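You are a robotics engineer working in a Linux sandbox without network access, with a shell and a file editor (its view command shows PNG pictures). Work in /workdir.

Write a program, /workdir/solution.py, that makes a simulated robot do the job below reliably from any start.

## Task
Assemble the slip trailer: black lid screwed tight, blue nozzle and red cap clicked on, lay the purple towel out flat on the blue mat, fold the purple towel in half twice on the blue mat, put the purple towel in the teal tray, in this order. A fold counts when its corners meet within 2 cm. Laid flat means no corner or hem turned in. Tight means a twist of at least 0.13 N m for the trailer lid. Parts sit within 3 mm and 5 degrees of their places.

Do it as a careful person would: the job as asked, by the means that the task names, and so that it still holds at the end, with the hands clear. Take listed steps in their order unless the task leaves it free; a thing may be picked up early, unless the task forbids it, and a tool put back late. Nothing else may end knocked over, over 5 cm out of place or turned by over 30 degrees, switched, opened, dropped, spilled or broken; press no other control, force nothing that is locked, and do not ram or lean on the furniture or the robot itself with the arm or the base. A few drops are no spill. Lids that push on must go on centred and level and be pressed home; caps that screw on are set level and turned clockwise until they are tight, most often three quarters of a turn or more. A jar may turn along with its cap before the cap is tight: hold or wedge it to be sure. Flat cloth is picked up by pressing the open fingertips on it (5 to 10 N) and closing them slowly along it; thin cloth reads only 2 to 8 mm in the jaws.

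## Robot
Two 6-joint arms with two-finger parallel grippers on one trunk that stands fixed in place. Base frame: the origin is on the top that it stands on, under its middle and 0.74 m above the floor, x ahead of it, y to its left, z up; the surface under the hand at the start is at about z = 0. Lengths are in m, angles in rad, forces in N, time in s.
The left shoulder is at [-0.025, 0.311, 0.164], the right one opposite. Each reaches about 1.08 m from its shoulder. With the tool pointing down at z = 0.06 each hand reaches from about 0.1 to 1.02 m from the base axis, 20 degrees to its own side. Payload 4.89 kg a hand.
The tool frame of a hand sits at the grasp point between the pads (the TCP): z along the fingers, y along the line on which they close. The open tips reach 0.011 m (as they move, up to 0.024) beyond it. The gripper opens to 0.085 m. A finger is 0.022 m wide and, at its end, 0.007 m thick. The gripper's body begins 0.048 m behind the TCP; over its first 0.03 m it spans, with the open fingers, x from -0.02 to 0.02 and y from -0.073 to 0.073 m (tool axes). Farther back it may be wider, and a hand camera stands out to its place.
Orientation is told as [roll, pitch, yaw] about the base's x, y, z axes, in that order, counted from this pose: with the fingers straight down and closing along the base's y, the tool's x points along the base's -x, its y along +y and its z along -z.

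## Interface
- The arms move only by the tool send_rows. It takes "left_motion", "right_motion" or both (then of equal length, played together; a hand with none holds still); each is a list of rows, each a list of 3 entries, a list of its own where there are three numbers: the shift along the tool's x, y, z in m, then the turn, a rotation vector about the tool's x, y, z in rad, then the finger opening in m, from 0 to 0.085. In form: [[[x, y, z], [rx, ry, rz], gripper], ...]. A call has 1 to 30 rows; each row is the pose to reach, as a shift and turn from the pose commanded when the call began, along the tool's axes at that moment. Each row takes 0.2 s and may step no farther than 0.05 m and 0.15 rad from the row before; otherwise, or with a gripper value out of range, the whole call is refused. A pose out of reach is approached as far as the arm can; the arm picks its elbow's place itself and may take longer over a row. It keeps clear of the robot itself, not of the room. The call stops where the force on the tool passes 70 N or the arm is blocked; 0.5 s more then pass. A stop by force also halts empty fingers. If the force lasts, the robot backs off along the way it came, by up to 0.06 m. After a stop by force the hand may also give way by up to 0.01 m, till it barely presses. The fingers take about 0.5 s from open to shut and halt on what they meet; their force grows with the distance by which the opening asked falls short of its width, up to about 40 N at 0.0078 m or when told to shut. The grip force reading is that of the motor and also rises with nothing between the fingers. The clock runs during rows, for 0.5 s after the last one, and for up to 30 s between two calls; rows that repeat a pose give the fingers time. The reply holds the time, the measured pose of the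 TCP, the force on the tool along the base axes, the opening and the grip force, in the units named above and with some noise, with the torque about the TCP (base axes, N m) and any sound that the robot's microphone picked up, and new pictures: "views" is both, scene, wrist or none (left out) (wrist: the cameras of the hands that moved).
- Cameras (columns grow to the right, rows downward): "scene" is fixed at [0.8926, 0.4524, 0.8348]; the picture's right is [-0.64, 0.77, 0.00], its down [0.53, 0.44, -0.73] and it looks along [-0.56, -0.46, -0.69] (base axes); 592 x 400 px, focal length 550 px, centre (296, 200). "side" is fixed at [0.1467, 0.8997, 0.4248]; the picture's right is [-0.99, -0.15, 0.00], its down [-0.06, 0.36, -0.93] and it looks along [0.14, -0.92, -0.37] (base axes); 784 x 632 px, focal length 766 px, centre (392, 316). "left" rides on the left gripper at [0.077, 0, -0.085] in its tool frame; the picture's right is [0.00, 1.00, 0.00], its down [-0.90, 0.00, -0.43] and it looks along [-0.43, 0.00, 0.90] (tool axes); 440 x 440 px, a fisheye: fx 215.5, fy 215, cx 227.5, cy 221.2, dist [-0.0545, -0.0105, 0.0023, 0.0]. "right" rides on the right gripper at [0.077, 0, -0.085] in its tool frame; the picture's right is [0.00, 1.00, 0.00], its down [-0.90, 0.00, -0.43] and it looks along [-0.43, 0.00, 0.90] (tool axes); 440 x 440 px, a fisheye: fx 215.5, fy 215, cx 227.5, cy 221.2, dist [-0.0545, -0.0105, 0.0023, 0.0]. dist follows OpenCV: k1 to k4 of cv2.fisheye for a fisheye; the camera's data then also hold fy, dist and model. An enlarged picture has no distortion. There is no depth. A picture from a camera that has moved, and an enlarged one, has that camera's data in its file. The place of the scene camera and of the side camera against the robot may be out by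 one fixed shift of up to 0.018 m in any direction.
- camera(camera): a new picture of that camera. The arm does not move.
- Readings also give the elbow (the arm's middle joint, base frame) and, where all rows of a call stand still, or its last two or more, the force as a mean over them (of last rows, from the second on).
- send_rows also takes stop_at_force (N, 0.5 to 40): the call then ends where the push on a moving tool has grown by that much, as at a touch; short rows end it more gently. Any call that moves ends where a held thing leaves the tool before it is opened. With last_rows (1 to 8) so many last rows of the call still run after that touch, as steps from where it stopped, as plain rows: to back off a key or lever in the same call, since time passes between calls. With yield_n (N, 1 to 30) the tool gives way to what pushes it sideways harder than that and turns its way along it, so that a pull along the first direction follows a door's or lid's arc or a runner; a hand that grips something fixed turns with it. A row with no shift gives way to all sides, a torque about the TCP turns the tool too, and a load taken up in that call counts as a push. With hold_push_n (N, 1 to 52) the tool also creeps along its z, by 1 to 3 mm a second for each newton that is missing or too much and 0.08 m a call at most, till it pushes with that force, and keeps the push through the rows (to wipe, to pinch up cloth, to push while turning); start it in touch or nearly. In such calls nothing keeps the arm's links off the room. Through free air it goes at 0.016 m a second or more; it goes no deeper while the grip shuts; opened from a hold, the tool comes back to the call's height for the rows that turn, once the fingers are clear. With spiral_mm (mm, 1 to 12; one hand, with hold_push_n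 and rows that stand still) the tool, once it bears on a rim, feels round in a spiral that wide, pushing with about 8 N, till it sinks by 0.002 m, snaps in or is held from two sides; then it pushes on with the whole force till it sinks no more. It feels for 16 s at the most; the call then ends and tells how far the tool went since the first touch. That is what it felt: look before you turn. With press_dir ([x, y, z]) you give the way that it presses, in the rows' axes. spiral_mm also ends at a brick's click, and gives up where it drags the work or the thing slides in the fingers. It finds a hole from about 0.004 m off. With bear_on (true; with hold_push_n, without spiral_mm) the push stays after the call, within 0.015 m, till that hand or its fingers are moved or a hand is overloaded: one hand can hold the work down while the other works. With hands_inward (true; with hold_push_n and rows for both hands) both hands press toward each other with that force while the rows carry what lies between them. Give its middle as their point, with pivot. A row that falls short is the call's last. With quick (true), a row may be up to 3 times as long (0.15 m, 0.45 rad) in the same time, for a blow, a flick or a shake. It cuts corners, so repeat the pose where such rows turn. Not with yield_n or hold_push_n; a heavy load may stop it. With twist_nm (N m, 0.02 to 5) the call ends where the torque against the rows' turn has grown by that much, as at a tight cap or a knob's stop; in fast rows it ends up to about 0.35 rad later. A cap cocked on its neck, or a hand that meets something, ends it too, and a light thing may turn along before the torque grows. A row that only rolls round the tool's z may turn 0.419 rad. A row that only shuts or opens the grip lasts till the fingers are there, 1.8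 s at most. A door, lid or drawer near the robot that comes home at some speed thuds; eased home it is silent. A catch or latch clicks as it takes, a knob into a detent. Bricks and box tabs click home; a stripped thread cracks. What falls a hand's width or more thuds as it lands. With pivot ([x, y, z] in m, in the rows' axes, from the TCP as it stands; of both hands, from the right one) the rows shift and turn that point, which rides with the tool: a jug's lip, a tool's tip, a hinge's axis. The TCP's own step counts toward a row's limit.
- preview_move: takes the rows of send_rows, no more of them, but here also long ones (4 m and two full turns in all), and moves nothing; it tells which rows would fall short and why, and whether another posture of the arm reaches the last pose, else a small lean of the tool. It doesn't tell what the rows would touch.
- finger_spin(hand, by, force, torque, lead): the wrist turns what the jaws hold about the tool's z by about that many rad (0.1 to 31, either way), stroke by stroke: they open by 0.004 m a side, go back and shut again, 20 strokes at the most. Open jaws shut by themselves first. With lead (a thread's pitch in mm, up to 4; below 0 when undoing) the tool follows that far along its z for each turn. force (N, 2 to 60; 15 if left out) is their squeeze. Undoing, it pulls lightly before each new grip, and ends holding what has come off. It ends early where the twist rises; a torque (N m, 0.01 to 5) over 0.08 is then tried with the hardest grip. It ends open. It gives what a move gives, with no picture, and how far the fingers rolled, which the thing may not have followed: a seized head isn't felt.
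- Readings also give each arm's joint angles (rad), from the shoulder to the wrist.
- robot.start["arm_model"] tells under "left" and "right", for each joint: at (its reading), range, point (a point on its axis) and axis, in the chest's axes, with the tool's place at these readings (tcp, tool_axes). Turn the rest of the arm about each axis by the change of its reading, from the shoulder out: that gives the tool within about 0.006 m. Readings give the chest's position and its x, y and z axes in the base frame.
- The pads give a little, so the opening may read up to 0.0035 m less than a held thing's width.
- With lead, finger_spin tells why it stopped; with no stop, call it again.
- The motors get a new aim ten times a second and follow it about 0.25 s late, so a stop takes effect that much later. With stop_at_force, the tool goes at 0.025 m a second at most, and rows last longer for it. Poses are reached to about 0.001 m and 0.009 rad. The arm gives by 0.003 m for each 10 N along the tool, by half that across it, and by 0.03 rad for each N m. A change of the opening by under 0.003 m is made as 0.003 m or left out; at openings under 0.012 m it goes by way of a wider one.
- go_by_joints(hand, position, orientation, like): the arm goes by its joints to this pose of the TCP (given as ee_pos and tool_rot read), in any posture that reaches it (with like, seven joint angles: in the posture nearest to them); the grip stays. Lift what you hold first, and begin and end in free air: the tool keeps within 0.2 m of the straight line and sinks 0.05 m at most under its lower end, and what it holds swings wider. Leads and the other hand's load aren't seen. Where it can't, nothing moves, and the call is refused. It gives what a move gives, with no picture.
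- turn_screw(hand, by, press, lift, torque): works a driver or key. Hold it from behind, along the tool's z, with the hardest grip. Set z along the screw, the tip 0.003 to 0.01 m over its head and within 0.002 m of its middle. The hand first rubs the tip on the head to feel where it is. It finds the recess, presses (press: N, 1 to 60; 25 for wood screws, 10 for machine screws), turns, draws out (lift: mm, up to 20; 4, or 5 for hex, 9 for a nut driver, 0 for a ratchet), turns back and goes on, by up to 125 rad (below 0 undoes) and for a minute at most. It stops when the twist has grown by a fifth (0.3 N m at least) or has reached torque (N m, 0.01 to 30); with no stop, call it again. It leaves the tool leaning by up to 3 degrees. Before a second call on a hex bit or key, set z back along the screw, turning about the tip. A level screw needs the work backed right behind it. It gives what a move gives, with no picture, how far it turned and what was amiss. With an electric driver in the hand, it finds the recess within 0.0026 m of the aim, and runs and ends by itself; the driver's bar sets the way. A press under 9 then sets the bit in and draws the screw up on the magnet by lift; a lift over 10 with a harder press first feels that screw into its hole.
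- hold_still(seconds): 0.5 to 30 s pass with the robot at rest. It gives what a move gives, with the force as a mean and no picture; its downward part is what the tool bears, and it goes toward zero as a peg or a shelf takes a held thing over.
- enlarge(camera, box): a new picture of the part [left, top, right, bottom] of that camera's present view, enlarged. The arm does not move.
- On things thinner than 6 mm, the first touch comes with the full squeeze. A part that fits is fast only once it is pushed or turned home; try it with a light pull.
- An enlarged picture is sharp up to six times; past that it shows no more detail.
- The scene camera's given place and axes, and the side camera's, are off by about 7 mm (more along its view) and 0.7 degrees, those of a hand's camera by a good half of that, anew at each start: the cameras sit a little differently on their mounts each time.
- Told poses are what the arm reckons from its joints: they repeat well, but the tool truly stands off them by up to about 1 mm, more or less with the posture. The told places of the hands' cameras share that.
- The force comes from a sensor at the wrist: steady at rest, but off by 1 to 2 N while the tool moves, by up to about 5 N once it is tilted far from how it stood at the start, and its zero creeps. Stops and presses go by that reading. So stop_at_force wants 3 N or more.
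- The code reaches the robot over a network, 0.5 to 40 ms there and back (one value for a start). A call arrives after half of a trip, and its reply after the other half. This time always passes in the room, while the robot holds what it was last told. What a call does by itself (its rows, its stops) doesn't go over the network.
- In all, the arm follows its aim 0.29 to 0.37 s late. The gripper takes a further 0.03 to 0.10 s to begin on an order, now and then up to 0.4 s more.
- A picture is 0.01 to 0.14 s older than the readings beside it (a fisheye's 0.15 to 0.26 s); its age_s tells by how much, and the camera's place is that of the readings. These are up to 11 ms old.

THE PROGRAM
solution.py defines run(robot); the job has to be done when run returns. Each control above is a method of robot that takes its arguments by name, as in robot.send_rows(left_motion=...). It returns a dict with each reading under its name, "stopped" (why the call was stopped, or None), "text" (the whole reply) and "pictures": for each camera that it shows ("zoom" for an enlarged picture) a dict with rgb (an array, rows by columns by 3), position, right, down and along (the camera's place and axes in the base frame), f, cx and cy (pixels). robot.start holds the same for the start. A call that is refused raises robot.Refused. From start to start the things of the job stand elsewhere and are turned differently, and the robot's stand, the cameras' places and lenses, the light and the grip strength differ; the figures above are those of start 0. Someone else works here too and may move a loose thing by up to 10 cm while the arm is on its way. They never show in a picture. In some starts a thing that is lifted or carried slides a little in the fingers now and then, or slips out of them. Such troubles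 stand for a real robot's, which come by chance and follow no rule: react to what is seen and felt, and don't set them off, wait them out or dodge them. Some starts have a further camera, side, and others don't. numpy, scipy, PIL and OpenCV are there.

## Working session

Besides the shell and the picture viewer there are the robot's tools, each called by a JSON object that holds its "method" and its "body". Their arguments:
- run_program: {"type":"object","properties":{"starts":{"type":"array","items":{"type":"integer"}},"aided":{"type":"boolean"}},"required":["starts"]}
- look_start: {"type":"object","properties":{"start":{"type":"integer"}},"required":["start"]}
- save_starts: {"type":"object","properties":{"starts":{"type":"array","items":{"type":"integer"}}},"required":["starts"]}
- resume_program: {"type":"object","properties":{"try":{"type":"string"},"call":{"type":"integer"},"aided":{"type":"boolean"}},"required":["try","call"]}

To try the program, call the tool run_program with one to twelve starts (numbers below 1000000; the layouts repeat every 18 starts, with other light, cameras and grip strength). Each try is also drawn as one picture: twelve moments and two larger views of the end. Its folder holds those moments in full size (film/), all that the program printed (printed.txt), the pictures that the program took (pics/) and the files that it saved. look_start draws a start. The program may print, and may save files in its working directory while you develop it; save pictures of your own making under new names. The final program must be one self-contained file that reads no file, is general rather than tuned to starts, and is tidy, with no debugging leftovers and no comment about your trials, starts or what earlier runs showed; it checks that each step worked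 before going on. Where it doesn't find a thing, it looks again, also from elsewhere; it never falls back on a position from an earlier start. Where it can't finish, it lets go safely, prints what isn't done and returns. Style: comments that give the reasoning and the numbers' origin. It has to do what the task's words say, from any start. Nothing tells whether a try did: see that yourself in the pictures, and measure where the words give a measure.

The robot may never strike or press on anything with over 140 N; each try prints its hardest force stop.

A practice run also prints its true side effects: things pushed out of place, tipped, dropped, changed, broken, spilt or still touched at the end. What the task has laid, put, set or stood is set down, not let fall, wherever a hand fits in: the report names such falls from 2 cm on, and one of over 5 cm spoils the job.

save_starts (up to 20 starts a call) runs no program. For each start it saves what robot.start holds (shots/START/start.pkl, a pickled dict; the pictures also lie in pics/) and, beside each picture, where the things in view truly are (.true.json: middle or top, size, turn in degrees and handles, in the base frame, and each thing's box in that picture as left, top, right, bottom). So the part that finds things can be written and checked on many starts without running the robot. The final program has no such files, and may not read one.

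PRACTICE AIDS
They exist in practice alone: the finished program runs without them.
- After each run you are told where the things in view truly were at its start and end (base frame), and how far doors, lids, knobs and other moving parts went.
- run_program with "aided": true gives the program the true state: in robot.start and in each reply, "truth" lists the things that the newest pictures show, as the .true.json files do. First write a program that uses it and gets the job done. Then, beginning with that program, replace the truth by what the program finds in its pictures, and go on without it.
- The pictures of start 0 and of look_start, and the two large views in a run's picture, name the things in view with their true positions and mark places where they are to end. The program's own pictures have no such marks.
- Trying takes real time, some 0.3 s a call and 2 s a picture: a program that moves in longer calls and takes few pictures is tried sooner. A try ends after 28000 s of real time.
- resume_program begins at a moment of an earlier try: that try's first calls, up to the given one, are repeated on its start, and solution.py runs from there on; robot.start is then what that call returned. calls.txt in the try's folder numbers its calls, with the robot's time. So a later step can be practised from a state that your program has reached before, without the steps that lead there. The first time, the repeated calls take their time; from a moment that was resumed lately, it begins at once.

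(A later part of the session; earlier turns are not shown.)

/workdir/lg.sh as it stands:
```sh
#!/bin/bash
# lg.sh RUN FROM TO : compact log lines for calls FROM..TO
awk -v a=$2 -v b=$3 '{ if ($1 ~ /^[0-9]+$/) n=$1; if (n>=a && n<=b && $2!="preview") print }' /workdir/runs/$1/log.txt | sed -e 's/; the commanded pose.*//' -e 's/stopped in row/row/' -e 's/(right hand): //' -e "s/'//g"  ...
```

{"method": "run_program", "body": {"starts": [0,1,2,3,4,5,6,7,8,9,10,11], "aided": true}}

```text
start 0: the program ran to its end; ended at 959 s after 494 calls; force stops 0; side effects: none; picture: runs/060_start0/film.png
truly, at the start (base frame, m): slip trailer bottle middle [0.543, -0.162, 0.042], turned 14.0 degrees; trailer lid middle [0.409, -0.198, 0.013], turned -108.0 degrees; trailer nozzle middle [0.233, -0.135, 0.007], turned -75.0 degrees; nozzle cap middle [0.278, -0.233, 0.008], turned 59.0 degrees; purple towel middle [0.3, 0.172, 0.021], its own corners [[0.219, 0.154, 0.003], [0.323, 0.248, 0.004], [0.432, 0.155, 0.003], [0.239, 0.075, 0.003]], 29% lying open; blue mat top [0.42, 0.125, 0.0], turned -90.0 degrees; teal tray top [0.489, -0.382, 0.004], turned -85.0 degrees; teal tray middle [0.489, -0.382, 0.02], turned 5.0 degrees
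truly, at the end (base frame, m): slip trailer bottle middle [0.543, -0.162, 0.042], turned 14.0 degrees; trailer lid middle [0.409, -0.198, 0.013], turned -108.0 degrees; trailer nozzle middle [0.233, -0.135, 0.007], turned -75.0 degrees; nozzle cap middle [0.278, -0.233, 0.008], turned 59.0 degrees; purple towel middle [0.534, -0.366, 0.017], its own corners [[0.662, -0.42, 0.015], [0.537, -0.269, 0.027], [0.629, -0.397, 0.022], [0.661, -0.415, 0.033]], 31% lying open; blue mat top [0.42, 0.125, 0.0], turned -90.0 degrees; teal tray top [0.519, -0.379, 0.004], turned -84.0 degrees; round sponge middle [0.87, -0.46, 0.134]; clay pat middle [0.86, -0.35, 0.134], turned -81.0 degrees; clay pat middle [0.86, -0.275, 0.134], turned -79.0 degrees; clay pat middle [0.86, -0.2, 0.134], turned -79.0 degrees; clay scale middle [1.05, -0.31, 0.129], turned 180.0 degrees; tile press die tray middle [0.97, -0.662, 0.141], slid to 0.0 (shut 0.0, open 0.115); folded orange t-shirt middle [0.351, 0.55, 0.031], turned -89.0 degrees; teal tray middle [0.519, -0.379, 0.02], turned 6.0 degrees; folded orange t-shirt middle [0.35, 0.542, 0.01], turned -91.0 degrees
truly, parts that move: clay scale tare button slides from 0 (shut) to 2 (open) mm: -0 at the start, -0 to -0 on the way, -0 at the end; tile press die tray slides from 0 (shut) to 115 (open) mm: 0 at the start, 0 to 0 on the way, 0 at the end
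VARIANT last {'n': 3, 'vary': {'inset': [14, 24, 34], 'twist': [-0.15, 0, 0.15, 0.3], 'rn': [0.6, 1.1], 'rf': [0.7, 1.1], 'cpos': [42, 57, 72], 'ctwist': [-0.15, 0, 0.15]}}

start 1: the program ran to its end; ended at 192 s after 101 calls; force stops 0; side effects: club towel is still touched; picture: runs/060_start1/film.png
truly, at the start (base frame, m): slip trailer bottle middle [0.511, -0.189, 0.042], turned -31.0 degrees; trailer lid middle [0.213, -0.176, 0.013], turned -91.0 degrees; trailer nozzle middle [0.337, -0.222, 0.007], turned -31.0 degrees; nozzle cap middle [0.248, -0.225, 0.008], turned 94.0 degrees; purple towel middle [0.25, 0.172, 0.021], its own corners [[0.169, 0.154, 0.003], [0.273, 0.248, 0.004], [0.382, 0.155, 0.003], [0.189, 0.075, 0.003]], 29% lying open; blue mat top [0.37, 0.125, 0.0], turned -90.0 degrees; teal tray top [0.42, -0.414, 0.004], turned -75.0 degrees; teal tray middle [0.42, -0.414, 0.02], turned 15.0 degrees; round sponge middle [0.82, -0.46, 0.134]
truly, at the end (base frame, m): slip trailer bottle middle [0.511, -0.189, 0.042], turned -31.0 degrees; trailer lid middle [0.213, -0.176, 0.013], turned -91.0 degrees; trailer nozzle middle [0.337, -0.222, 0.007], turned -31.0 degrees; nozzle cap middle [0.248, -0.225, 0.008], turned 94.0 degrees; purple towel middle [0.364, 0.137, 0.049], its own corners [[0.223, 0.156, 0.003], [0.232, 0.166, 0.018], [0.501, 0.215, 0.008], [0.495, 0.198, 0.003]], 26% lying open; blue mat top [0.37, 0.125, 0.0], turned -90.0 degrees; teal tray top [0.42, -0.414, 0.004], turned -75.0 degrees
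truly, parts that move: clay scale tare button slides from 0 (shut) to 2 (open) mm: -0 at the start, -0 to -0 on the way, -0 at the end
VARIANT last {'n': 3, 'vary': {'inset': [14, 24, 34], 'twist': [-0.15, 0, 0.15, 0.3], 'rn': [0.6, 1.1], 'rf': [0.7, 1.1], 'cpos': [42, 57, 72], 'ctwist': [-0.15, 0, 0.15]}}
 self.follow({hand: between(self.pose(hand), goal) for hand, goal in goals.items()},
    ~~~~~~~~~~~^^^^^^^^^^^^^^^^^^^^^^^^^^^^^^^^^^^^^^^^^^^^^^^^^^^^^^^^^^^^^^^^^^^^^^^^
                gap, seconds)
                ^^^^^^^^^^^^^
  File "solution.py", line 271, in follow
    raise Trouble(f"a move ended early ({stopped or 'out of reach'})")
<run_path>.Trouble: a move ended early (out of reach)

start 2: the program ran to its end; ended at 666 s after 361 calls; force stops 0; side effects: none; picture: runs/060_start2/film.png
truly, at the start (base frame, m): slip trailer bottle middle [0.579, -0.176, 0.042], turned -90.0 degrees; trailer lid middle [0.358, -0.207, 0.013], turned -66.0 degrees; trailer nozzle middle [0.222, -0.265, 0.007], turned 170.0 degrees; nozzle cap middle [0.487, -0.168, 0.008], turned 136.0 degrees; purple towel middle [0.3, 0.172, 0.021], its own corners [[0.219, 0.154, 0.003], [0.323, 0.248, 0.004], [0.432, 0.155, 0.003], [0.239, 0.074, 0.003]], 29% lying open; blue mat top [0.42, 0.125, 0.0], turned -90.0 degrees; teal tray top [0.451, -0.405, 0.004], turned -76.0 degrees; teal tray middle [0.451, -0.405, 0.02], turned 14.0 degrees
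truly, at the end (base frame, m): slip trailer bottle middle [0.579, -0.176, 0.042], turned -90.0 degrees; trailer lid middle [0.358, -0.207, 0.013], turned -66.0 degrees; trailer nozzle middle [0.222, -0.265, 0.007], turned 170.0 degrees; nozzle cap middle [0.487, -0.168, 0.008], turned 136.0 degrees; purple towel middle [0.424, -0.401, 0.017], its own corners [[0.533, -0.429, 0.025], [0.536, -0.448, 0.015], [0.531, -0.431, 0.012], [0.529, -0.433, 0.007]], 28% lying open; blue mat top [0.42, 0.125, 0.0], turned -90.0 degrees; teal tray top [0.451, -0.405, 0.004], turned -76.0 degrees; round sponge middle [0.87, -0.46, 0.134]; clay pat middle [0.86, -0.35, 0.134], turned -81.0 degrees; teal tray middle [0.451, -0.405, 0.02], turned 14.0 degrees; clay pat middle [0.86, -0.275, 0.134], turned -79.0 degrees; folded orange t-shirt middle [0.351, 0.55, 0.031], turned -89.0 degrees; folded orange t-shirt middle [0.35, 0.542, 0.01], turned -91.0 degrees; clay pat middle [0.86, -0.2, 0.134], turned -79.0 degrees; tile press die tray middle [0.97, -0.662, 0.141], slid to 0.0 (shut 0.0, open 0.115); orange t-shirt middle [0.655, 0.575, 0.036], its own corners (two of the hem, then the upper outer ends) [[0.585, 0.573, 0.006], [0.647, 0.574, 0.006], [0.685, 0.479, 0.005], [0.598, 0.655, 0.009]], the middle of its top edge [0.74, 0.577, 0.007], 19% lying open
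truly, parts that move: clay scale tare button slides from 0 (shut) to 2 (open) mm: -0 at the start, -0 to -0 on the way, -0 at the end; tile press die tray slides from 0 (shut) to 115 (open) mm: 0 at the start, 0 to 0 on the way, 0 at the end
VARIANT {'n': 3, 'vary': {'inset': [14, 24, 34], 'twist': [-0.15, 0, 0.15, 0.3], 'rn': [0.6, 1.1], 'rf': [0.7, 1.1], 'cpos': [42, 57, 72], 'ctwist': [-0.15, 0, 0.15]}}

start 3: the program ran to its end; ended at 754 s after 415 calls; force stops 0; side effects: none; picture: runs/060_start3/film.png
truly, at the start (base frame, m): slip trailer bottle middle [0.501, -0.186, 0.042], turned -41.0 degrees; trailer lid middle [0.402, -0.205, 0.013], turned 78.0 degrees; trailer nozzle middle [0.348, -0.168, 0.007], turned 51.0 degrees; nozzle cap middle [0.301, -0.201, 0.008], turned -13.0 degrees; purple towel middle [0.3, 0.172, 0.021], its own corners [[0.219, 0.154, 0.003], [0.323, 0.248, 0.004], [0.432, 0.155, 0.003], [0.239, 0.074, 0.003]], 29% lying open; blue mat top [0.42, 0.125, 0.0], turned -90.0 degrees; teal tray top [0.417, -0.397, 0.004], turned -77.0 degrees; teal tray middle [0.417, -0.397, 0.02], turned 13.0 degrees; clay pat middle [0.86, -0.2, 0.134], turned -79.0 degrees; clay pat middle [0.86, -0.275, 0.134], turned -79.0 degrees
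truly, at the end (base frame, m): slip trailer bottle middle [0.501, -0.186, 0.042], turned -41.0 degrees; trailer lid middle [0.402, -0.205, 0.013], turned 78.0 degrees; trailer nozzle middle [0.348, -0.168, 0.007], turned 51.0 degrees; nozzle cap middle [0.301, -0.201, 0.008], turned -13.0 degrees; purple towel middle [0.488, 0.128, 0.003], its own corners [[0.366, -0.081, 0.003], [0.352, 0.316, 0.003], [0.618, 0.314, 0.021], [0.635, -0.053, 0.008]], 97% lying open; blue mat top [0.42, 0.125, 0.0], turned -90.0 degrees; teal tray top [0.417, -0.397, 0.004], turned -77.0 degrees; folded orange t-shirt middle [0.351, 0.55, 0.031], turned -89.0 degrees; teal tray middle [0.417, -0.397, 0.02], turned 13.0 degrees; folded orange t-shirt middle [0.35, 0.542, 0.01], turned -91.0 degrees; orange t-shirt middle [0.655, 0.575, 0.036], its own corners (two of the hem, then the upper outer ends) [[0.585, 0.573, 0.006], [0.647, 0.574, 0.006], [0.685, 0.479, 0.005], [0.598, 0.655, 0.009]], the middle of its top edge [0.74, 0.577, 0.007], 19% lying open; shirt basket middle [0.65, 0.57, 0.03], turned -90.0 degrees
truly, parts that move: clay scale tare button slides from 0 (shut) to 2 (open) mm: -0 at the start, -0 to -0 on the way, -0 at the end; tile press die tray slides from 0 (shut) to 115 (open) mm: 0 at the start, 0 to 0 on the way, 0 at the end
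VARIANT last {'n': 3, 'vary': {'inset': [14, 24, 34], 'twist': [-0.15, 0, 0.15, 0.3], 'rn': [0.6, 1.1], 'rf': [0.7, 1.1], 'cpos': [42, 57, 72], 'ctwist': [-0.15, 0, 0.15]}}

start 4: the program ran to its end; ended at 600 s after 275 calls; force stops 0; side effects: none; picture: runs/060_start4/film.png
truly, at the start (base frame, m): slip trailer bottle middle [0.427, -0.225, 0.042], turned -122.0 degrees; trailer lid middle [0.155, -0.22, 0.013], turned -87.0 degrees; trailer nozzle middle [0.309, -0.23, 0.007], turned -28.0 degrees; nozzle cap middle [0.501, -0.227, 0.008], turned 64.0 degrees; purple towel middle [0.25, 0.122, 0.021], its own corners [[0.169, 0.104, 0.003], [0.273, 0.198, 0.004], [0.382, 0.105, 0.003], [0.189, 0.025, 0.003]], 29% lying open; blue mat top [0.37, 0.075, 0.0], turned -90.0 degrees; teal tray top [0.361, -0.447, 0.004], turned -101.0 degrees; teal tray middle [0.361, -0.447, 0.02], turned -11.0 degrees; clay pat middle [0.81, -0.25, 0.134], turned -79.0 degrees; clay pat middle [0.81, -0.325, 0.134], turned -79.0 degrees; clay pat middle [0.81, -0.4, 0.134], turned -81.0 degrees
truly, at the end (base frame, m): slip trailer bottle middle [0.427, -0.225, 0.042], turned -122.0 degrees; trailer lid middle [0.155, -0.22, 0.013], turned -87.0 degrees; trailer nozzle middle [0.309, -0.23, 0.007], turned -28.0 degrees; nozzle cap middle [0.501, -0.227, 0.008], turned 64.0 degrees; purple towel middle [0.36, 0.055, 0.026], its own corners [[0.38, 0.072, 0.003], [0.377, -0.049, 0.029], [0.349, -0.05, 0.009], [0.338, 0.13, 0.003]], 21% lying open; blue mat top [0.37, 0.075, 0.0], turned -90.0 degrees; teal tray top [0.361, -0.447, 0.004], turned -101.0 degrees; folded orange t-shirt middle [0.301, 0.5, 0.031], turned -89.0 degrees; teal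 tray middle [0.361, -0.447, 0.02], turned -11.0 degrees; folded orange t-shirt middle [0.3, 0.492, 0.01], turned -91.0 degrees; orange t-shirt middle [0.605, 0.525, 0.036], its own corners (two of the hem, then the upper outer ends) [[0.535, 0.523, 0.006], [0.596, 0.524, 0.006], [0.635, 0.429, 0.005], [0.548, 0.606, 0.009]], the middle of its top edge [0.69, 0.527, 0.007], 19% lying open; shirt basket middle [0.6, 0.52, 0.03], turned -90.0 degrees; round sponge middle [0.82, -0.51, 0.134]; clay pat middle [0.81, -0.4, 0.134], turned -81.0 degrees; clay pat middle [0.81, -0.325, 0.134], turned -79.0 degrees
truly, parts that move: clay scale tare button slides from 0 (shut) to 2 (open) mm: -0 at the start, -0 to -0 on the way, -0 at the end; tile press die tray slides from 0 (shut) to 115 (open) mm: 0 at the start, 0 to 0 on the way, 0 at the end
VARIANT last {'n': 3, 'vary': {'inset': [14, 24, 34], 'twist': [-0.15, 0, 0.15, 0.3], 'rn': [0.6, 1.1], 'rf': [0.7, 1.1], 'cpos': [42, 57, 72], 'ctwist': [-0.15, 0, 0.15]}}

start 5: the program ran to its end; ended at 599 s after 297 calls; force stops 0; side effects: none; picture: runs/060_start5/film.png
truly, at the start (base frame, m): slip trailer bottle middle [0.235, -0.223, 0.042], turned 10.0 degrees; trailer lid middle [0.553, -0.229, 0.013], turned -9.0 degrees; trailer nozzle middle [0.389, -0.249, 0.007], turned -22.0 degrees; nozzle cap middle [0.485, -0.272, 0.008], turned 161.0 degrees; purple towel middle [0.25, 0.122, 0.021], its own corners [[0.169, 0.104, 0.003], [0.273, 0.198, 0.004], [0.382, 0.105, 0.003], [0.189, 0.025, 0.003]], 29% lying open; blue mat top [0.37, 0.075, 0.0], turned -90.0 degrees; teal tray top [0.339, -0.437, 0.004], turned -84.0 degrees; teal tray middle [0.339, -0.437, 0.02], turned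 6.0 degrees; clay pat middle [0.81, -0.25, 0.134], turned -79.0 degrees; clay pat middle [0.81, -0.325, 0.134], turned -79.0 degrees
truly, at the end (base frame, m): slip trailer bottle middle [0.235, -0.223, 0.042], turned 10.0 degrees; trailer lid middle [0.553, -0.229, 0.013], turned -9.0 degrees; trailer nozzle middle [0.389, -0.249, 0.007], turned -22.0 degrees; nozzle cap middle [0.485, -0.272, 0.008], turned 161.0 degrees; purple towel middle [0.387, 0.0, 0.021], its own corners [[0.426, -0.032, 0.003], [0.41, -0.089, 0.003], [0.34, 0.038, 0.031], [0.35, 0.039, 0.013]], 23% lying open; blue mat top [0.37, 0.075, 0.0], turned -90.0 degrees; teal tray top [0.339, -0.437, 0.004], turned -84.0 degrees; folded orange t-shirt middle [0.301, 0.5, 0.031], turned -89.0 degrees; teal tray middle [0.339, -0.437, 0.02], turned 6.0 degrees; folded orange t-shirt middle [0.3, 0.492, 0.01], turned -91.0 degrees; orange t-shirt middle [0.605, 0.525, 0.036], its own corners (two of the hem, then the upper outer ends) [[0.535, 0.523, 0.006], [0.596, 0.524, 0.006], [0.635, 0.429, 0.005], [0.548, 0.606, 0.009]], the middle of its top edge [0.69, 0.527, 0.007], 19% lying open; shirt basket middle [0.6, 0.52, 0.03], turned -90.0 degrees; round sponge middle [0.82, -0.51, 0.134]; clay pat middle [0.81, -0.4, 0.134], turned -81.0 degrees; clay pat middle [0.81, -0.325, 0.134], turned -79.0 degrees
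truly, parts that move: clay scale tare button slides from 0 (shut) to 2 (open) mm: -0 at the start, -0 to -0 on the way, -0 at the end
VARIANT last {'n': 3, 'vary': {'inset': [14, 24, 34], 'twist': [-0.15, 0, 0.15, 0.3], 'rn': [0.6, 1.1], 'rf': [0.7, 1.1], 'cpos': [42, 57, 72], 'ctwist': [-0.15, 0, 0.15]}}

start 6: the program ran to its end; ended at 498 s after 217 calls; force stops 0; side effects: none; picture: runs/060_start6/film.png
truly, at the start (base frame, m): slip trailer bottle middle [0.625, -0.283, 0.042], turned 106.0 degrees; trailer lid middle [0.452, -0.262, 0.013], turned 144.0 degrees; trailer nozzle middle [0.363, -0.27, 0.007], turned 154.0 degrees; nozzle cap middle [0.515, -0.31, 0.008], turned 6.0 degrees; purple towel middle [0.3, 0.072, 0.021], its own corners [[0.219, 0.054, 0.003], [0.323, 0.148, 0.004], [0.432, 0.055, 0.003], [0.239, -0.026, 0.003]], 29% lying open; blue mat top [0.42, 0.025, 0.0], turned -90.0 degrees; teal tray top [0.343, -0.499, 0.004], turned -71.0 degrees; teal tray middle [0.343, -0.499, 0.02], turned 19.0 degrees; clay pat middle [0.86, -0.45, 0.134], turned -81.0 degrees
truly, at the end (base frame, m): slip trailer bottle middle [0.625, -0.283, 0.042], turned 106.0 degrees; trailer lid middle [0.452, -0.262, 0.013], turned 144.0 degrees; trailer nozzle middle [0.363, -0.27, 0.007], turned 154.0 degrees; nozzle cap middle [0.515, -0.31, 0.008], turned 6.0 degrees; purple towel middle [0.431, -0.1, 0.023], its own corners [[0.38, -0.039, 0.054], [0.476, -0.046, 0.003], [0.45, -0.161, 0.003], [0.401, -0.038, 0.003]], 20% lying open; blue mat top [0.42, 0.025, 0.0], turned -90.0 degrees; teal tray top [0.343, -0.499, 0.004], turned -71.0 degrees; folded orange t-shirt middle [0.351, 0.45, 0.031], turned -89.0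 degrees; teal tray middle [0.343, -0.499, 0.02], turned 19.0 degrees; folded orange t-shirt middle [0.35, 0.442, 0.01], turned -91.0 degrees; orange t-shirt middle [0.655, 0.475, 0.036], its own corners (two of the hem, then the upper outer ends) [[0.585, 0.473, 0.006], [0.647, 0.474, 0.006], [0.685, 0.379, 0.005], [0.598, 0.555, 0.009]], the middle of its top edge [0.74, 0.477, 0.007], 19% lying open; shirt basket middle [0.65, 0.47, 0.03], turned -90.0 degrees
truly, parts that move: clay scale tare button slides from 0 (shut) to 2 (open) mm: -0 at the start, -0 to -0 on the way, -0 at the end
VARIANT last {'n': 3, 'vary': {'inset': [14, 24, 34], 'twist': [-0.15, 0, 0.15, 0.3], 'rn': [0.6, 1.1], 'rf': [0.7, 1.1], 'cpos': [42, 57, 72], 'ctwist': [-0.15, 0, 0.15]}}

start 7: the program ran to its end; ended at 738 s after 367 calls; force stops 0; side effects: none; picture: runs/060_start7/film.png
truly, at the start (base frame, m): slip trailer bottle middle [0.562, -0.212, 0.042], turned -61.0 degrees; trailer lid middle [0.438, -0.245, 0.013], turned -55.0 degrees; trailer nozzle middle [0.335, -0.245, 0.007], turned -90.0 degrees; nozzle cap middle [0.179, -0.233, 0.008], turned -171.0 degrees; purple towel middle [0.3, 0.122, 0.021], its own corners [[0.219, 0.104, 0.003], [0.323, 0.198, 0.004], [0.432, 0.105, 0.003], [0.239, 0.024, 0.003]], 29% lying open; blue mat top [0.42, 0.075, 0.0], turned -90.0 degrees; teal tray top [0.364, -0.431, 0.004], turned -101.0 degrees; teal tray middle [0.364, -0.431, 0.02], turned -11.0 degrees
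truly, at the end (base frame, m): slip trailer bottle middle [0.562, -0.212, 0.042], turned -61.0 degrees; trailer lid middle [0.438, -0.245, 0.013], turned -55.0 degrees; trailer nozzle middle [0.335, -0.245, 0.007], turned -90.0 degrees; nozzle cap middle [0.179, -0.233, 0.008], turned -171.0 degrees; purple towel middle [0.343, -0.413, 0.016], its own corners [[0.411, -0.499, 0.027], [0.421, -0.498, 0.024], [0.415, -0.504, 0.008], [0.424, -0.489, 0.007]], 27% lying open; blue mat top [0.42, 0.075, 0.0], turned -90.0 degrees; teal tray top [0.364, -0.432, 0.004], turned -101.0 degrees; teal tray middle [0.364, -0.432, 0.02], turned -11.0 degrees; folded orange t-shirt middle [0.351, 0.5, 0.031], turned -89.0 degrees; folded orange t-shirt middle [0.35, 0.492, 0.01], turned -91.0 degrees; round sponge middle [0.87, -0.51, 0.134]; clay pat middle [0.86, -0.4, 0.134], turned -81.0 degrees; clay pat middle [0.86, -0.325, 0.134], turned -79.0 degrees; orange t-shirt middle [0.655, 0.525, 0.036], its own corners (two of the hem, then the upper outer ends) [[0.585, 0.523, 0.006], [0.647, 0.524, 0.006], [0.685, 0.429, 0.005], [0.598, 0.605, 0.009]], the middle of its top edge [0.74, 0.527, 0.007], 19% lying open; shirt basket middle [0.65, 0.52, 0.03], turned -90.0 degrees
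truly, parts that move: clay scale tare button slides from 0 (shut) to 2 (open) mm: -0 at the start, -0 to -0 on the way, -0 at the end
VARIANT last {'n': 3, 'vary': {'inset': [14, 24, 34], 'twist': [-0.15, 0, 0.15, 0.3], 'rn': [0.6, 1.1], 'rf': [0.7, 1.1], 'cpos': [42, 57, 72], 'ctwist': [-0.15, 0, 0.15]}}

start 8: the program ran to its end; ended at 572 s after 266 calls; force stops 0; side effects: none; picture: runs/060_start8/film.png
truly, at the start (base frame, m): slip trailer bottle middle [0.584, -0.116, 0.042], turned 92.0 degrees; trailer lid middle [0.16, -0.069, 0.013], turned 109.0 degrees; trailer nozzle middle [0.245, -0.153, 0.007], turned -60.0 degrees; nozzle cap middle [0.453, -0.114, 0.008], turned -153.0 degrees; purple towel middle [0.3, 0.222, 0.021], its own corners [[0.219, 0.204, 0.003], [0.323, 0.298, 0.004], [0.432, 0.205, 0.003], [0.239, 0.124, 0.003]], 29% lying open; blue mat top [0.42, 0.175, 0.0], turned -90.0 degrees; teal tray top [0.527, -0.344, 0.004], turned -116.0 degrees; teal tray middle [0.527, -0.344, 0.02], turned -26.0 degrees; clay pat middle [0.86, -0.15, 0.134], turned -79.0 degrees; round sponge middle [0.87, -0.41, 0.134]; clay pat middle [0.86, -0.3, 0.134], turned -81.0 degrees; clay pat middle [0.86, -0.225, 0.134], turned -79.0 degrees
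truly, at the end (base frame, m): slip trailer bottle middle [0.584, -0.116, 0.042], turned 92.0 degrees; trailer lid middle [0.16, -0.069, 0.013], turned 109.0 degrees; trailer nozzle middle [0.245, -0.153, 0.007], turned -60.0 degrees; nozzle cap middle [0.453, -0.114, 0.008], turned -153.0 degrees; purple towel middle [0.436, 0.043, 0.019], its own corners [[0.373, 0.019, 0.003], [0.364, 0.024, 0.003], [0.398, 0.059, 0.027], [0.436, 0.117, 0.003]], 26% lying open; blue mat top [0.42, 0.175, 0.0], turned -90.0 degrees; teal tray top [0.527, -0.344, 0.004], turned -116.0 degrees; folded orange t-shirt middle [0.351, 0.6, 0.031], turned -89.0 degrees; folded orange t-shirt middle [0.35, 0.592, 0.01], turned -91.0 degrees; teal tray middle [0.527, -0.344, 0.02], turned -26.0 degrees; orange t-shirt middle [0.655, 0.625, 0.036], its own corners (two of the hem, then the upper outer ends) [[0.585, 0.623, 0.006], [0.647, 0.624, 0.006], [0.685, 0.529, 0.005], [0.598, 0.705, 0.009]], the middle of its top edge [0.74, 0.627, 0.007], 19% lying open; shirt basket middle [0.65, 0.62, 0.03], turned -90.0 degrees
truly, parts that move: clay scale tare button slides from 0 (shut) to 2 (open) mm: -0 at the start, -0 to -0 on the way, -0 at the end; tile press die tray slides from 0 (shut) to 115 (open) mm: 0 at the start, 0 to 0 on the way, 0 at the end
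VARIANT last {'n': 3, 'vary': {'inset': [14, 24, 34], 'twist': [-0.15, 0, 0.15, 0.3], 'rn': [0.6, 1.1], 'rf': [0.7, 1.1], 'cpos': [42, 57, 72], 'ctwist': [-0.15, 0, 0.15]}}

start 9: the program ran to its end; ended at 489 s after 232 calls; force stops 0; side effects: none; picture: runs/060_start9/film.png
truly, at the start (base frame, m): slip trailer bottle middle [0.577, -0.177, 0.042], turned -120.0 degrees; trailer lid middle [0.484, -0.202, 0.013], turned 88.0 degrees; trailer nozzle middle [0.269, -0.23, 0.007], turned -109.0 degrees; nozzle cap middle [0.358, -0.189, 0.008], turned 177.0 degrees; purple towel middle [0.3, 0.172, 0.021], its own corners [[0.219, 0.154, 0.003], [0.323, 0.248, 0.004], [0.432, 0.155, 0.003], [0.239, 0.074, 0.003]], 29% lying open; blue mat top [0.42, 0.125, 0.0], turned -90.0 degrees; teal tray top [0.41, -0.389, 0.004], turned -88.0 degrees; teal tray middle [0.41, -0.389, 0.02], turned 2.0 degrees; clay pat middle [0.86, -0.2, 0.134], turned -79.0 degrees; round sponge middle [0.87, -0.46, 0.134]; clay pat middle [0.86, -0.275, 0.134], turned -79.0 degrees
truly, at the end (base frame, m): slip trailer bottle middle [0.577, -0.177, 0.042], turned -120.0 degrees; trailer lid middle [0.484, -0.202, 0.013], turned 88.0 degrees; trailer nozzle middle [0.269, -0.23, 0.007], turned -109.0 degrees; nozzle cap middle [0.358, -0.189, 0.008], turned 177.0 degrees; purple towel middle [0.546, 0.082, 0.008], its own corners [[0.606, 0.329, 0.02], [0.639, -0.045, 0.004], [0.412, -0.116, 0.006], [0.506, 0.1, 0.003]], 46% lying open; blue mat top [0.42, 0.125, 0.0], turned -90.0 degrees; teal tray top [0.41, -0.389, 0.004], turned -88.0 degrees; folded orange t-shirt middle [0.351, 0.55, 0.031], turned -89.0 degrees; teal tray middle [0.41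, -0.389, 0.02], turned 2.0 degrees; folded orange t-shirt middle [0.35, 0.542, 0.01], turned -91.0 degrees; orange t-shirt middle [0.655, 0.575, 0.036], its own corners (two of the hem, then the upper outer ends) [[0.585, 0.573, 0.006], [0.647, 0.574, 0.006], [0.685, 0.479, 0.005], [0.598, 0.655, 0.009]], the middle of its top edge [0.74, 0.577, 0.007], 19% lying open; shirt basket middle [0.65, 0.57, 0.03], turned -90.0 degrees
truly, parts that move: clay scale tare button slides from 0 (shut) to 2 (open) mm: -0 at the start, -0 to -0 on the way, -0 at the end
VARIANT last {'n': 3, 'vary': {'inset': [14, 24, 34], 'twist': [-0.15, 0, 0.15, 0.3], 'rn': [0.6, 1.1], 'rf': [0.7, 1.1], 'cpos': [42, 57, 72], 'ctwist': [-0.15, 0, 0.15]}}

start 10: the program ran to its end; ended at 564 s after 268 calls; force stops 0; side effects: none; picture: runs/060_start10/film.png
truly, at the start (base frame, m): slip trailer bottle middle [0.557, -0.267, 0.042], turned -80.0 degrees; trailer lid middle [0.434, -0.293, 0.013], turned -106.0 degrees; trailer nozzle middle [0.37, -0.292, 0.007], turned -89.0 degrees; nozzle cap middle [0.268, -0.334, 0.008], turned -165.0 degrees; purple towel middle [0.25, 0.072, 0.021], its own corners [[0.169, 0.054, 0.003], [0.273, 0.148, 0.004], [0.382, 0.055, 0.003], [0.189, -0.025, 0.003]], 29% lying open; blue mat top [0.37, 0.025, 0.0], turned -90.0 degrees; teal tray top [0.316, -0.5, 0.004], turned -97.0 degrees; teal tray middle [0.316, -0.5, 0.02], turned -7.0 degrees; clay pat middle [0.81, -0.3, 0.134], turned -79.0 degrees
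truly, at the end (base frame, m): slip trailer bottle middle [0.557, -0.267, 0.042], turned -80.0 degrees; trailer lid middle [0.434, -0.293, 0.013], turned -106.0 degrees; trailer nozzle middle [0.37, -0.292, 0.007], turned -89.0 degrees; nozzle cap middle [0.268, -0.334, 0.008], turned -165.0 degrees; purple towel middle [0.389, -0.097, 0.024], its own corners [[0.391, -0.098, 0.022], [0.417, -0.16, 0.008], [0.362, -0.024, 0.003], [0.37, -0.051, 0.076]], 20% lying open; blue mat top [0.37, 0.025, 0.0], turned -90.0 degrees; teal tray top [0.316, -0.5, 0.004], turned -97.0 degrees; folded orange t-shirt middle [0.301, 0.45, 0.031], turned -89.0 degrees; teal tray middle [0.316, -0.5, 0.02], turned -7.0 degrees; folded orange t-shirt middle [0.3, 0.442, 0.01], turned -91.0 degrees; orange t-shirt middle [0.605, 0.475, 0.036], its own corners (two of the hem, then the upper outer ends) [[0.535, 0.473, 0.006], [0.596, 0.474, 0.006], [0.635, 0.379, 0.005], [0.548, 0.556, 0.009]], the middle of its top edge [0.69, 0.477, 0.007], 19% lying open; shirt basket middle [0.6, 0.47, 0.03], turned -90.0 degrees; clay pat middle [0.81, -0.45, 0.134], turned -81.0 degrees; round sponge middle [0.82, -0.56, 0.134]; clay pat middle [0.81, -0.375, 0.134], turned -79.0 degrees
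truly, parts that move: clay scale tare button slides from 0 (shut) to 2 (open) mm: -0 at the start, -0 to -0 on the way, -0 at the end; tile press die tray slides from 0 (shut) to 115 (open) mm: 0 at the start, 0 to 0 on the way, 0 at the end
VARIANT last {'n': 3, 'vary': {'inset': [14, 24, 34], 'twist': [-0.15, 0, 0.15, 0.3], 'rn': [0.6, 1.1], 'rf': [0.7, 1.1], 'cpos': [42, 57, 72], 'ctwist': [-0.15, 0, 0.15]}}

start 11: the program ran to its end; ended at 577 s after 273 calls; force stops 0; side effects: club towel is still touched; picture: runs/060_start11/film.png
truly, at the start (base frame, m): slip trailer bottle middle [0.305, -0.176, 0.042], turned -87.0 degrees; trailer lid middle [0.515, -0.187, 0.013], turned -126.0 degrees; trailer nozzle middle [0.213, -0.283, 0.007], turned -98.0 degrees; nozzle cap middle [0.462, -0.167, 0.008], turned 176.0 degrees; purple towel middle [0.3, 0.172, 0.021], its own corners [[0.219, 0.154, 0.003], [0.323, 0.248, 0.004], [0.432, 0.155, 0.003], [0.239, 0.074, 0.003]], 29% lying open; blue mat top [0.42, 0.125, 0.0], turned -90.0 degrees; teal tray top [0.499, -0.397, 0.004], turned -87.0 degrees; teal tray middle [0.499, -0.397, 0.02], turned 3.0 degrees
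truly, at the end (base frame, m): slip trailer bottle middle [0.305, -0.176, 0.042], turned -87.0 degrees; trailer lid middle [0.515, -0.187, 0.013], turned -126.0 degrees; trailer nozzle middle [0.213, -0.283, 0.007], turned -98.0 degrees; nozzle cap middle [0.462, -0.167, 0.008], turned 176.0 degrees; purple towel middle [0.418, 0.147, 0.023], its own corners [[0.41, 0.269, 0.003], [0.422, -0.089, 0.012], [0.425, 0.137, 0.003], [0.419, 0.36, 0.088]], 42% lying open; blue mat top [0.42, 0.125, 0.0], turned -90.0 degrees; teal tray top [0.499, -0.397, 0.004], turned -87.0 degrees; folded orange t-shirt middle [0.351, 0.55, 0.031], turned -89.0 degrees; folded orange t-shirt middle [0.35, 0.542, 0.01], turned -91.0 degrees; shirt basket middle [0.65, 0.57, 0.03], turned -90.0 degrees; orange t-shirt middle [0.655, 0.575, 0.036], its own corners (two of the hem, then the upper outer ends) [[0.585, 0.573, 0.006], [0.647, 0.574, 0.006], [0.685, 0.479, 0.005], [0.598, 0.655, 0.009]], the middle of its top edge [0.74, 0.577, 0.007], 19% lying open; teal tray middle [0.499, -0.397, 0.02], turned 3.0 degrees
truly, parts that move: clay scale tare button slides from 0 (shut) to 2 (open) mm: -0 at the start, -0 to -0 on the way, -0 at the end; tile press die tray slides from 0 (shut) to 115 (open) mm: 0 at the start, 0 to 0 on the way, 0 at the end
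VARIANT last {'n': 3, 'vary': {'inset': [14, 24, 34], 'twist': [-0.15, 0, 0.15, 0.3], 'rn': [0.6, 1.1], 'rf': [0.7, 1.1], 'cpos': [42, 57, 72], 'ctwist': [-0.15, 0, 0.15]}}
~~~~~~~~~^^^^^^^^^^^^^^^^^^^^^^^^^^^^^^^^^^^^^^^^^^^^^^^^^^^^^^^^^^^^^^^^^^^^^^^^
                gap, seconds)
                ^^^^^^^^^^^^^
  File "solution.py", line 271, in follow
    raise Trouble(f"a move ended early ({stopped or 'out of reach'})")
<run_path>.Trouble: a move ended early (stopped in row 4 (right hand): the held thing left the tool; the commanded pose is now the measured one)
```

```bash
cd /workdir; python3 an_cyc.py 060
```

```text
 0.0 14,-0.15,1.1,0.7,42,0.15 t1 i0123 o0.98 k13 |g32,27 s4 ov6,6 |4,19,2/6,13,4=23 |-18,-4,-27/29,37,35=44 L100 
 0.1 24,0.3,0.6,1.1,42,0 t3 flat@330 a corner of the towel stays rolled up
 0.2 34,0.15,0.6,0.7,72,0.15 t1 i2301 o0.94 k40 |g41,41 s6 ov37,51 |5,2,-18/52,53,10=53 |162,157,136/110,109,79=196 L115 
 1.0 34,0,1.1,0.7,42,0.15 t1 i0123 o0.98 k13 f1@97 a move ended early (out of reach)
 2.0 24,-0.15,1.1,0.7,42,-0.15 t1 i0123 o0.99 k12 f1@117 a move ended early (out of reach)
 2.1 24,0,1.1,0.7,42,0.15 t1 i0123 o0.98 k16 f1@192 a move ended early (out of reach)
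 2.2 34,-0.15,0.6,1.1,57,0.15 t1 i0123 o0.99 k12 |g40,28 s1 ov-2,1 |-2,23,6/1,1,2=25 |-1,16,-3/2,3,5=19 L133 
 3.0 34,0.3,1.1,1.1,57,0.15 t1 i0123 o0.98 k18 |g44,44 s22 ov14,24 |20,-6,-6/24,29,7=31 |138,113,115/81,85,70=160 L120 
 3.1 24,0.15,1.1,1.1,72,0.15 t2 flat@310 a corner of the towel stays rolled up
 3.2 34,-0.15,0.6,1.1,42,-0.15 t1 flat@411 a corner of the towel stays rolled up
 4.0 24,0.3,0.6,0.7,57,-0.15 t1 i0123 o0.99 k17 |g46,46 s32 ov14,5 |30,-3,0/6,7,-11=34 |34,2,10/0,-2,-19=34 L129 
 4.1 14,0.15,0.6,1.1,57,0.15 t1 flat@220 a move ended early (stopped in row 14 (left hand): the held thing left the tool; the commanded pose is now the measured one)
 4.2 14,0,1.1,0.7,42,-0.15 t2 flat@272 a move ended early (stopped in row 12 (left hand): the held thing left the tool; the commanded pose is now the measured one)
 5.0 14,-0.15,0.6,0.7,42,0.15 t1 i0123 o0.99 k14 f1@94 a move ended early (stopped in row 4 (right hand): the held thing left the tool; the commanded pose is now the measured one)
 5.1 14,0,0.6,1.1,72,0.15 t1 i0123 o0.97 k14 |g43,40 s6 ov3,7 |4,9,-7/8,5,3=16 |5,9,-12/2,2,5=21 L135 
 5.2 14,0.3,1.1,1.1,42,0.15 t1 flat@290 a move ended early (out of reach)
 6.0 34,0.3,1.1,0.7,72,0.15 t1 i0123 o0.96 k11 f1@116 a move ended early (out of reach)
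 6.1 24,0.15,0.6,0.7,42,0.15 t1 flat@155 a move ended early (out of reach)
 6.2 34,0,0.6,0.7,57,0 t2 flat@210 a move ended early (out of reach)
 7.0 24,0.3,0.6,0.7,57,0.15 t1 i0123 o0.97 k15 |g48,43 s14 ov32,49 |13,2,-6/49,47,28=51 |22,21,6/24,19,19=32 L139 
 7.1 14,0,0.6,1.1,72,0.15 t0 flat@187 a move ended early (stopped in row 5 (right hand): the held thing left the tool; the commanded pose is now the measured one)
 7.2 24,0.3,1.1,1.1,72,0.15 t2 i0123 o1.00 k9 |g43,48 s18 ov10,-5 |17,11,15/-5,-7,-24=28 |16,9,12/-6,-1,-11=17 L132 
 8.0 14,0.3,0.6,0.7,72,0 t1 i0123 o0.99 k22 |g41,41 s24 ov16,39 |24,-4,-4/40,44,24=47 |24,-5,-5/28,32,10=37 L119 
 8.1 14,0,0.6,0.7,57,-0.15 t1 flat@222 a move ended early (out of reach)
 8.2 24,0,1.1,0.7,57,0.15 t1 flat@259 a move ended early (out of reach)
 9.0 24,0.3,1.1,0.7,57,0 t1 i0123 o0.98 k18 f1@118 a move ended early (out of reach)
 9.1 34,-0.15,1.1,0.7,42,-0.15 t1 flat@157 a move ended early (out of reach)
 9.2 24,0,0.6,0.7,72,-0.15 t2 flat@229 a corner of the towel is not where it should be
10.0 34,0,0.6,1.1,42,-0.15 t1 i0123 o0.97 k13 |g40,40 s8 ov8,4 |8,13,-3/4,0,-5=17 |10,16,-3/4,7,4=20 L133 
10.1 24,0,1.1,1.1,57,-0.15 t1 flat@224 a move ended early (out of reach)
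10.2 34,0,1.1,1.1,72,-0.15 t1 flat@261 a move ended early (out of reach)
11.0 14,0.3,1.1,0.7,57,0 t1 i0123 o0.97 k20 |g41,44 s24 ov9,7 |23,4,5/8,14,-1=24 |21,0,-2/9,12,1=24 L129 
11.1 14,0,0.6,0.7,42,-0.15 t1 flat@224 a move ended early (out of reach)
11.2 24,0.15,1.1,0.7,57,0.15 t2 flat@271 the right hand has no hold of the towel
```

```bash
cd /workdir && for x in "1 95 101" "5 286 292" "6 151 156" "8 219 223" "9 154 158" "10 221 225" "11 221 225" "4 217 221" "7 183 188"; do set -- $x; echo "== $1"; ./lg.sh 060_start$1 $2 $3 150 | sed -e 's/ T \[[^]]*\]//' ; done
```

```text
== 1
95 l t 176.1 [.2374,.2247,.2246] [.002,.002,.005] F [.4,-.3,.1] gap .0044 26.0 
95 r t 176.1 [.4389,.2261,.2251] [.002,.0,.002] F [-.4,-.5,.4] gap .0044 25.8 
96 l t 179.6 [.2375,.2031,.2115] [1.096,-.002,.002] F [-.7,.5,.2] gap .0041 26.1 
96 r t 179.6 [.4386,.2103,.2189] [.7,.0,-.002] F [-1.9,-.7,.1] gap .0044 25.5 
GAPS [.0041,.0044]
97 l t 183.0 [.2372,.1154,.1744] [1.096,-.002,.002] F [-1.0,.5,-.2] gap .0041 25.5 
97 r t 183.0 [.4393,.1157,.1786] [.7,.0,-.002] F [-1.8,-.1,-.2] gap .0044 25.9 
    >> [left hand out of reach,approached as far as the arm can: row 14 (row 14: the arm would meet the other arm; short by .008 m and .0 rad)]
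TROUBLE a move ended early (out of reach)
99 l t 187.1 [.2455,.1144,.0574] [.0,-.037,.008] F [2.5,1.7,15.9] gap .0041 26.0 
100 l t 189.9 [.2544,.1128,.0658] [-.002,-.076,.012] F [-.6,-.2,-.2] gap .0399 .1 
    >> ["left hand out of reach,approached as far as the arm can: row 1 (row 1: the arm cant take that pose from this posture; short by .0 m and .07 r
101 l t 191.5 [.2371,.1157,.1999] [-.004,-.075,.012] F [-.1,-.1,-.2] gap .0399 .0 
== 5
286 l t 564.8 [.3551,.1275,.0627] [-.004,.005,-2.101] F [-.2,-.4,.3] gap .0399 .0 
287 l t 567.6 [.3558,.1273,.0287] [-.004,.005,-2.101] F [-.1,-.3,2.1] gap .0399 .4 {stop_at_force: 3.0}
    >> ["row 11 (left hand): the force on the tool changed by as much as was asked
288 l t 57.9 [.3558,.1276,.0295] [-.004,.007,-2.101] F [.7,.8,8.9] gap .0069 23.1 {hold_push_n: 10}
PINCH [(.0069,23.1)]
289 l t 575.3 [.3397,.1081,.5167] [-.003,.002,-2.101] F [.0,-.2,-.8] gap .004 29.3 
290 l t 579.6 [.3765,-.0092,.5187] [-.003,.0,2.538] F [-.6,.4,-.4] gap .0036 29.8 
    >> [left hand out of reach,approached as far as the arm can: row 18 (row 18: joint 6 at its end (1 is at the shoulder); short by .009 m and .14 ra
TROUBLE a move ended early (out of reach)
292 r t 581.4 [.4504,-.4995,.33] [.0,-.002,-.003] F [.3,-.9,.1] gap .0851 .1 
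== 6
151 l t 309.8 [.4035,-.0929,.027] [-.001,.0,-1.583] F [-.4,-.6,2.4] gap .0403 .0 {stop_at_force: 3.0}
    >> ["row 12 (left hand): the force on the tool changed by as much as was asked
152 l t 313.1 [.4041,-.0934,.0274] [.003,-.002,-1.583] F [-.5,-1.3,9.9] gap .0043 2.1 {hold_push_n: 10}
PINCH [(.0043,2.1)]
153 l t 318.0 [.3605,.055,.5167] [.0,.0,-1.583] F [-.8,-.9,-.4] gap .004 19.1 
154 l t 322.3 [.3921,-.0386,.5187] [.002,-.002,3.068] F [.2,-.9,-.2] gap .004 19.1 
155 l t 324.1 [.4015,-.0739,.5185] [-.004,.002,2.484] F [-.4,-.2,.1] gap .004 18.7 
    >> [left hand out of reach,approached as far as the arm can: row 5 (row 5: joint 6 at its end (1 is at the shoulder); short by .004 m and .087 rad
TROUBLE a move ended early (out of reach)
== 8
219 l t 445.3 [.388,.0185,.0263] [-.004,.004,-1.862] F [-2.0,.2,11.5] gap .0041 38.1 {hold_push_n: 10}
PINCH [(.0041,38.1)]
220 l t 45.0 [.3564,.1774,.5162] [-.002,.002,-1.864] F [-.1,-.7,-.7] gap .0041 37.6 
221 l t 453.9 [.3874,.0859,.5176] [.0,-.002,2.999] F [.0,-.4,.2] gap .0035 37.4 
222 l t 455.2 [.3928,.0644,.519] [-.006,.002,2.681] F [-.4,-.4,-.3] gap .0035 37.6 
    >> [left hand out of reach,approached as far as the arm can: row 3 (row 3: joint 6 at its end (1 is at the shoulder); short by .005 m and .105 rad
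TROUBLE a move ended early (out of reach)
== 9
154 l t 306.1 [.4206,.0912,.0285] [.0,-.002,-1.794] F [-2.2,1.1,9.9] gap .0053 18.1 {hold_push_n: 10}
PINCH [(.0053,18.1)]
155 l t 31.6 [.3594,.1591,.5165] [.0,-.005,-1.796] F [-.7,.1,.0] gap .0053 17.7 
156 l t 314.7 [.3889,.0678,.5182] [.009,.002,3.028] F [-.4,.5,.0] gap .0053 17.2 
157 l t 316.2 [.396,.0413,.5186] [-.005,-.007,2.646] F [-.2,.2,.0] gap .0053 17.8 
    >> [left hand out of reach,approached as far as the arm can: row 4 (row 4: joint 6 at its end (1 is at the shoulder); short by .01 m and .175 rad)
TROUBLE a move ended early (out of reach)
== 10
221 l t 425.7 [.3811,.0726,.0288] [-.002,-.005,-1.974] F [-.4,-.5,2.7] gap .0397 .8 {stop_at_force: 3.0}
    >> ["row 11 (left hand): the force on the tool changed by as much as was asked
222 l t 428.6 [.382,.0721,.0299] [.009,.004,-1.976] F [1.9,2.4,11.7] gap .0068 21.3 {hold_push_n: 10}
PINCH [(.0068,21.3)]
223 l t 433.0 [.3431,.0584,.5159] [.005,-.007,-1.977] F [.0,-.3,-1.3] gap .004 33.2 
224 l t 437.4 [.3809,-.0674,.5188] [.002,-.004,2.468] F [.3,-.8,-.5] gap .004 32.9 
    >> [left hand out of reach,approached as far as the arm can: row 19 (row 19: joint 6 at its end (1 is at the shoulder); short by .004 m and .087 r
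TROUBLE a move ended early (out of reach)
== 11
221 l t 439.6 [.4171,.008,.0259] [.003,.001,-1.787] F [-1.1,2.0,8.5] gap .0048 35.2 {hold_push_n: 10}
PINCH [(.0048,35.2)]
222 l t 444.3 [.3611,.1539,.5165] [.004,-.004,-1.787] F [.7,.7,-.9] gap .0044 34.6 
223 l t 448.4 [.3915,.0594,.5177] [.003,.0,2.963] F [.1,1.9,-.6] gap .0041 34.6 
224 l t 449.8 [.3993,.0389,.5184] [.0,-.003,2.642] F [.5,1.0,-1.1] gap .0041 35.1 
    >> [left hand out of reach,approached as far as the arm can: row 3 (row 3: joint 6 at its end (1 is at the shoulder); short by .005 m and .087 rad
TROUBLE a move ended early (out of reach)
== 4
217 l t 433.5 [.3903,.1005,.0288] [-.002,-.004,-1.937] F [-1.2,.0,2.0] gap .0403 .1 {stop_at_force: 3.0}
    >> ["row 11 (left hand): the force on the tool changed by as much as was asked
218 l t 437.2 [.3906,.1,.0294] [.007,-.005,-1.936] F [.4,-1.2,1.6] gap .0034 33.5 {hold_push_n: 10}
PINCH [(.0034,33.5)]
219 l t 441.7 [.3433,.1045,.5167] [.002,-.007,-1.937] F [-.1,-.6,-.5] gap .0027 33.6 
220 l t 444.9 [.3648,.037,.518] [-.002,-.002,-2.983] F [-.6,.1,-.3] gap .0 27.6 
    >> [row 14 (left hand): the held thing left the tool
TROUBLE a move ended early (row 14 (left hand): the held thing left the tool
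== 7
183 r t 343.9 [.3429,-.4132,.1531] [.0,.003,.0] F [.2,.3,.1] gap .0404 .0 
184 r t 345.8 [.3424,-.4141,.0728] [.0,.002,.0] F [.3,.4,.5] gap .0404 .0 
185 r t 348.4 [.3431,-.4145,.0429] [-.002,.002,.0] F [.0,.2,2.3] gap .0404 .3 {stop_at_force: 3.0}
    >> ["row 10 the force on the tool changed by as much as was asked
186 r t 356.3 [.3436,-.4146,.0395] [.0,.0,-.001] F [-1.4,.5,1.8] gap .0043 3.0 {hold_push_n: 10}
PINCH [(.0043,3.0)]
187 r t 357.8 [.3419,-.4141,.1022] [-.001,-.003,-.002] F [-.2,-.1,-.3] gap .0 21.8 
    >> [row 5 the held thing left the tool
TROUBLE a move ended early (row 5 the held thing left the tool
```

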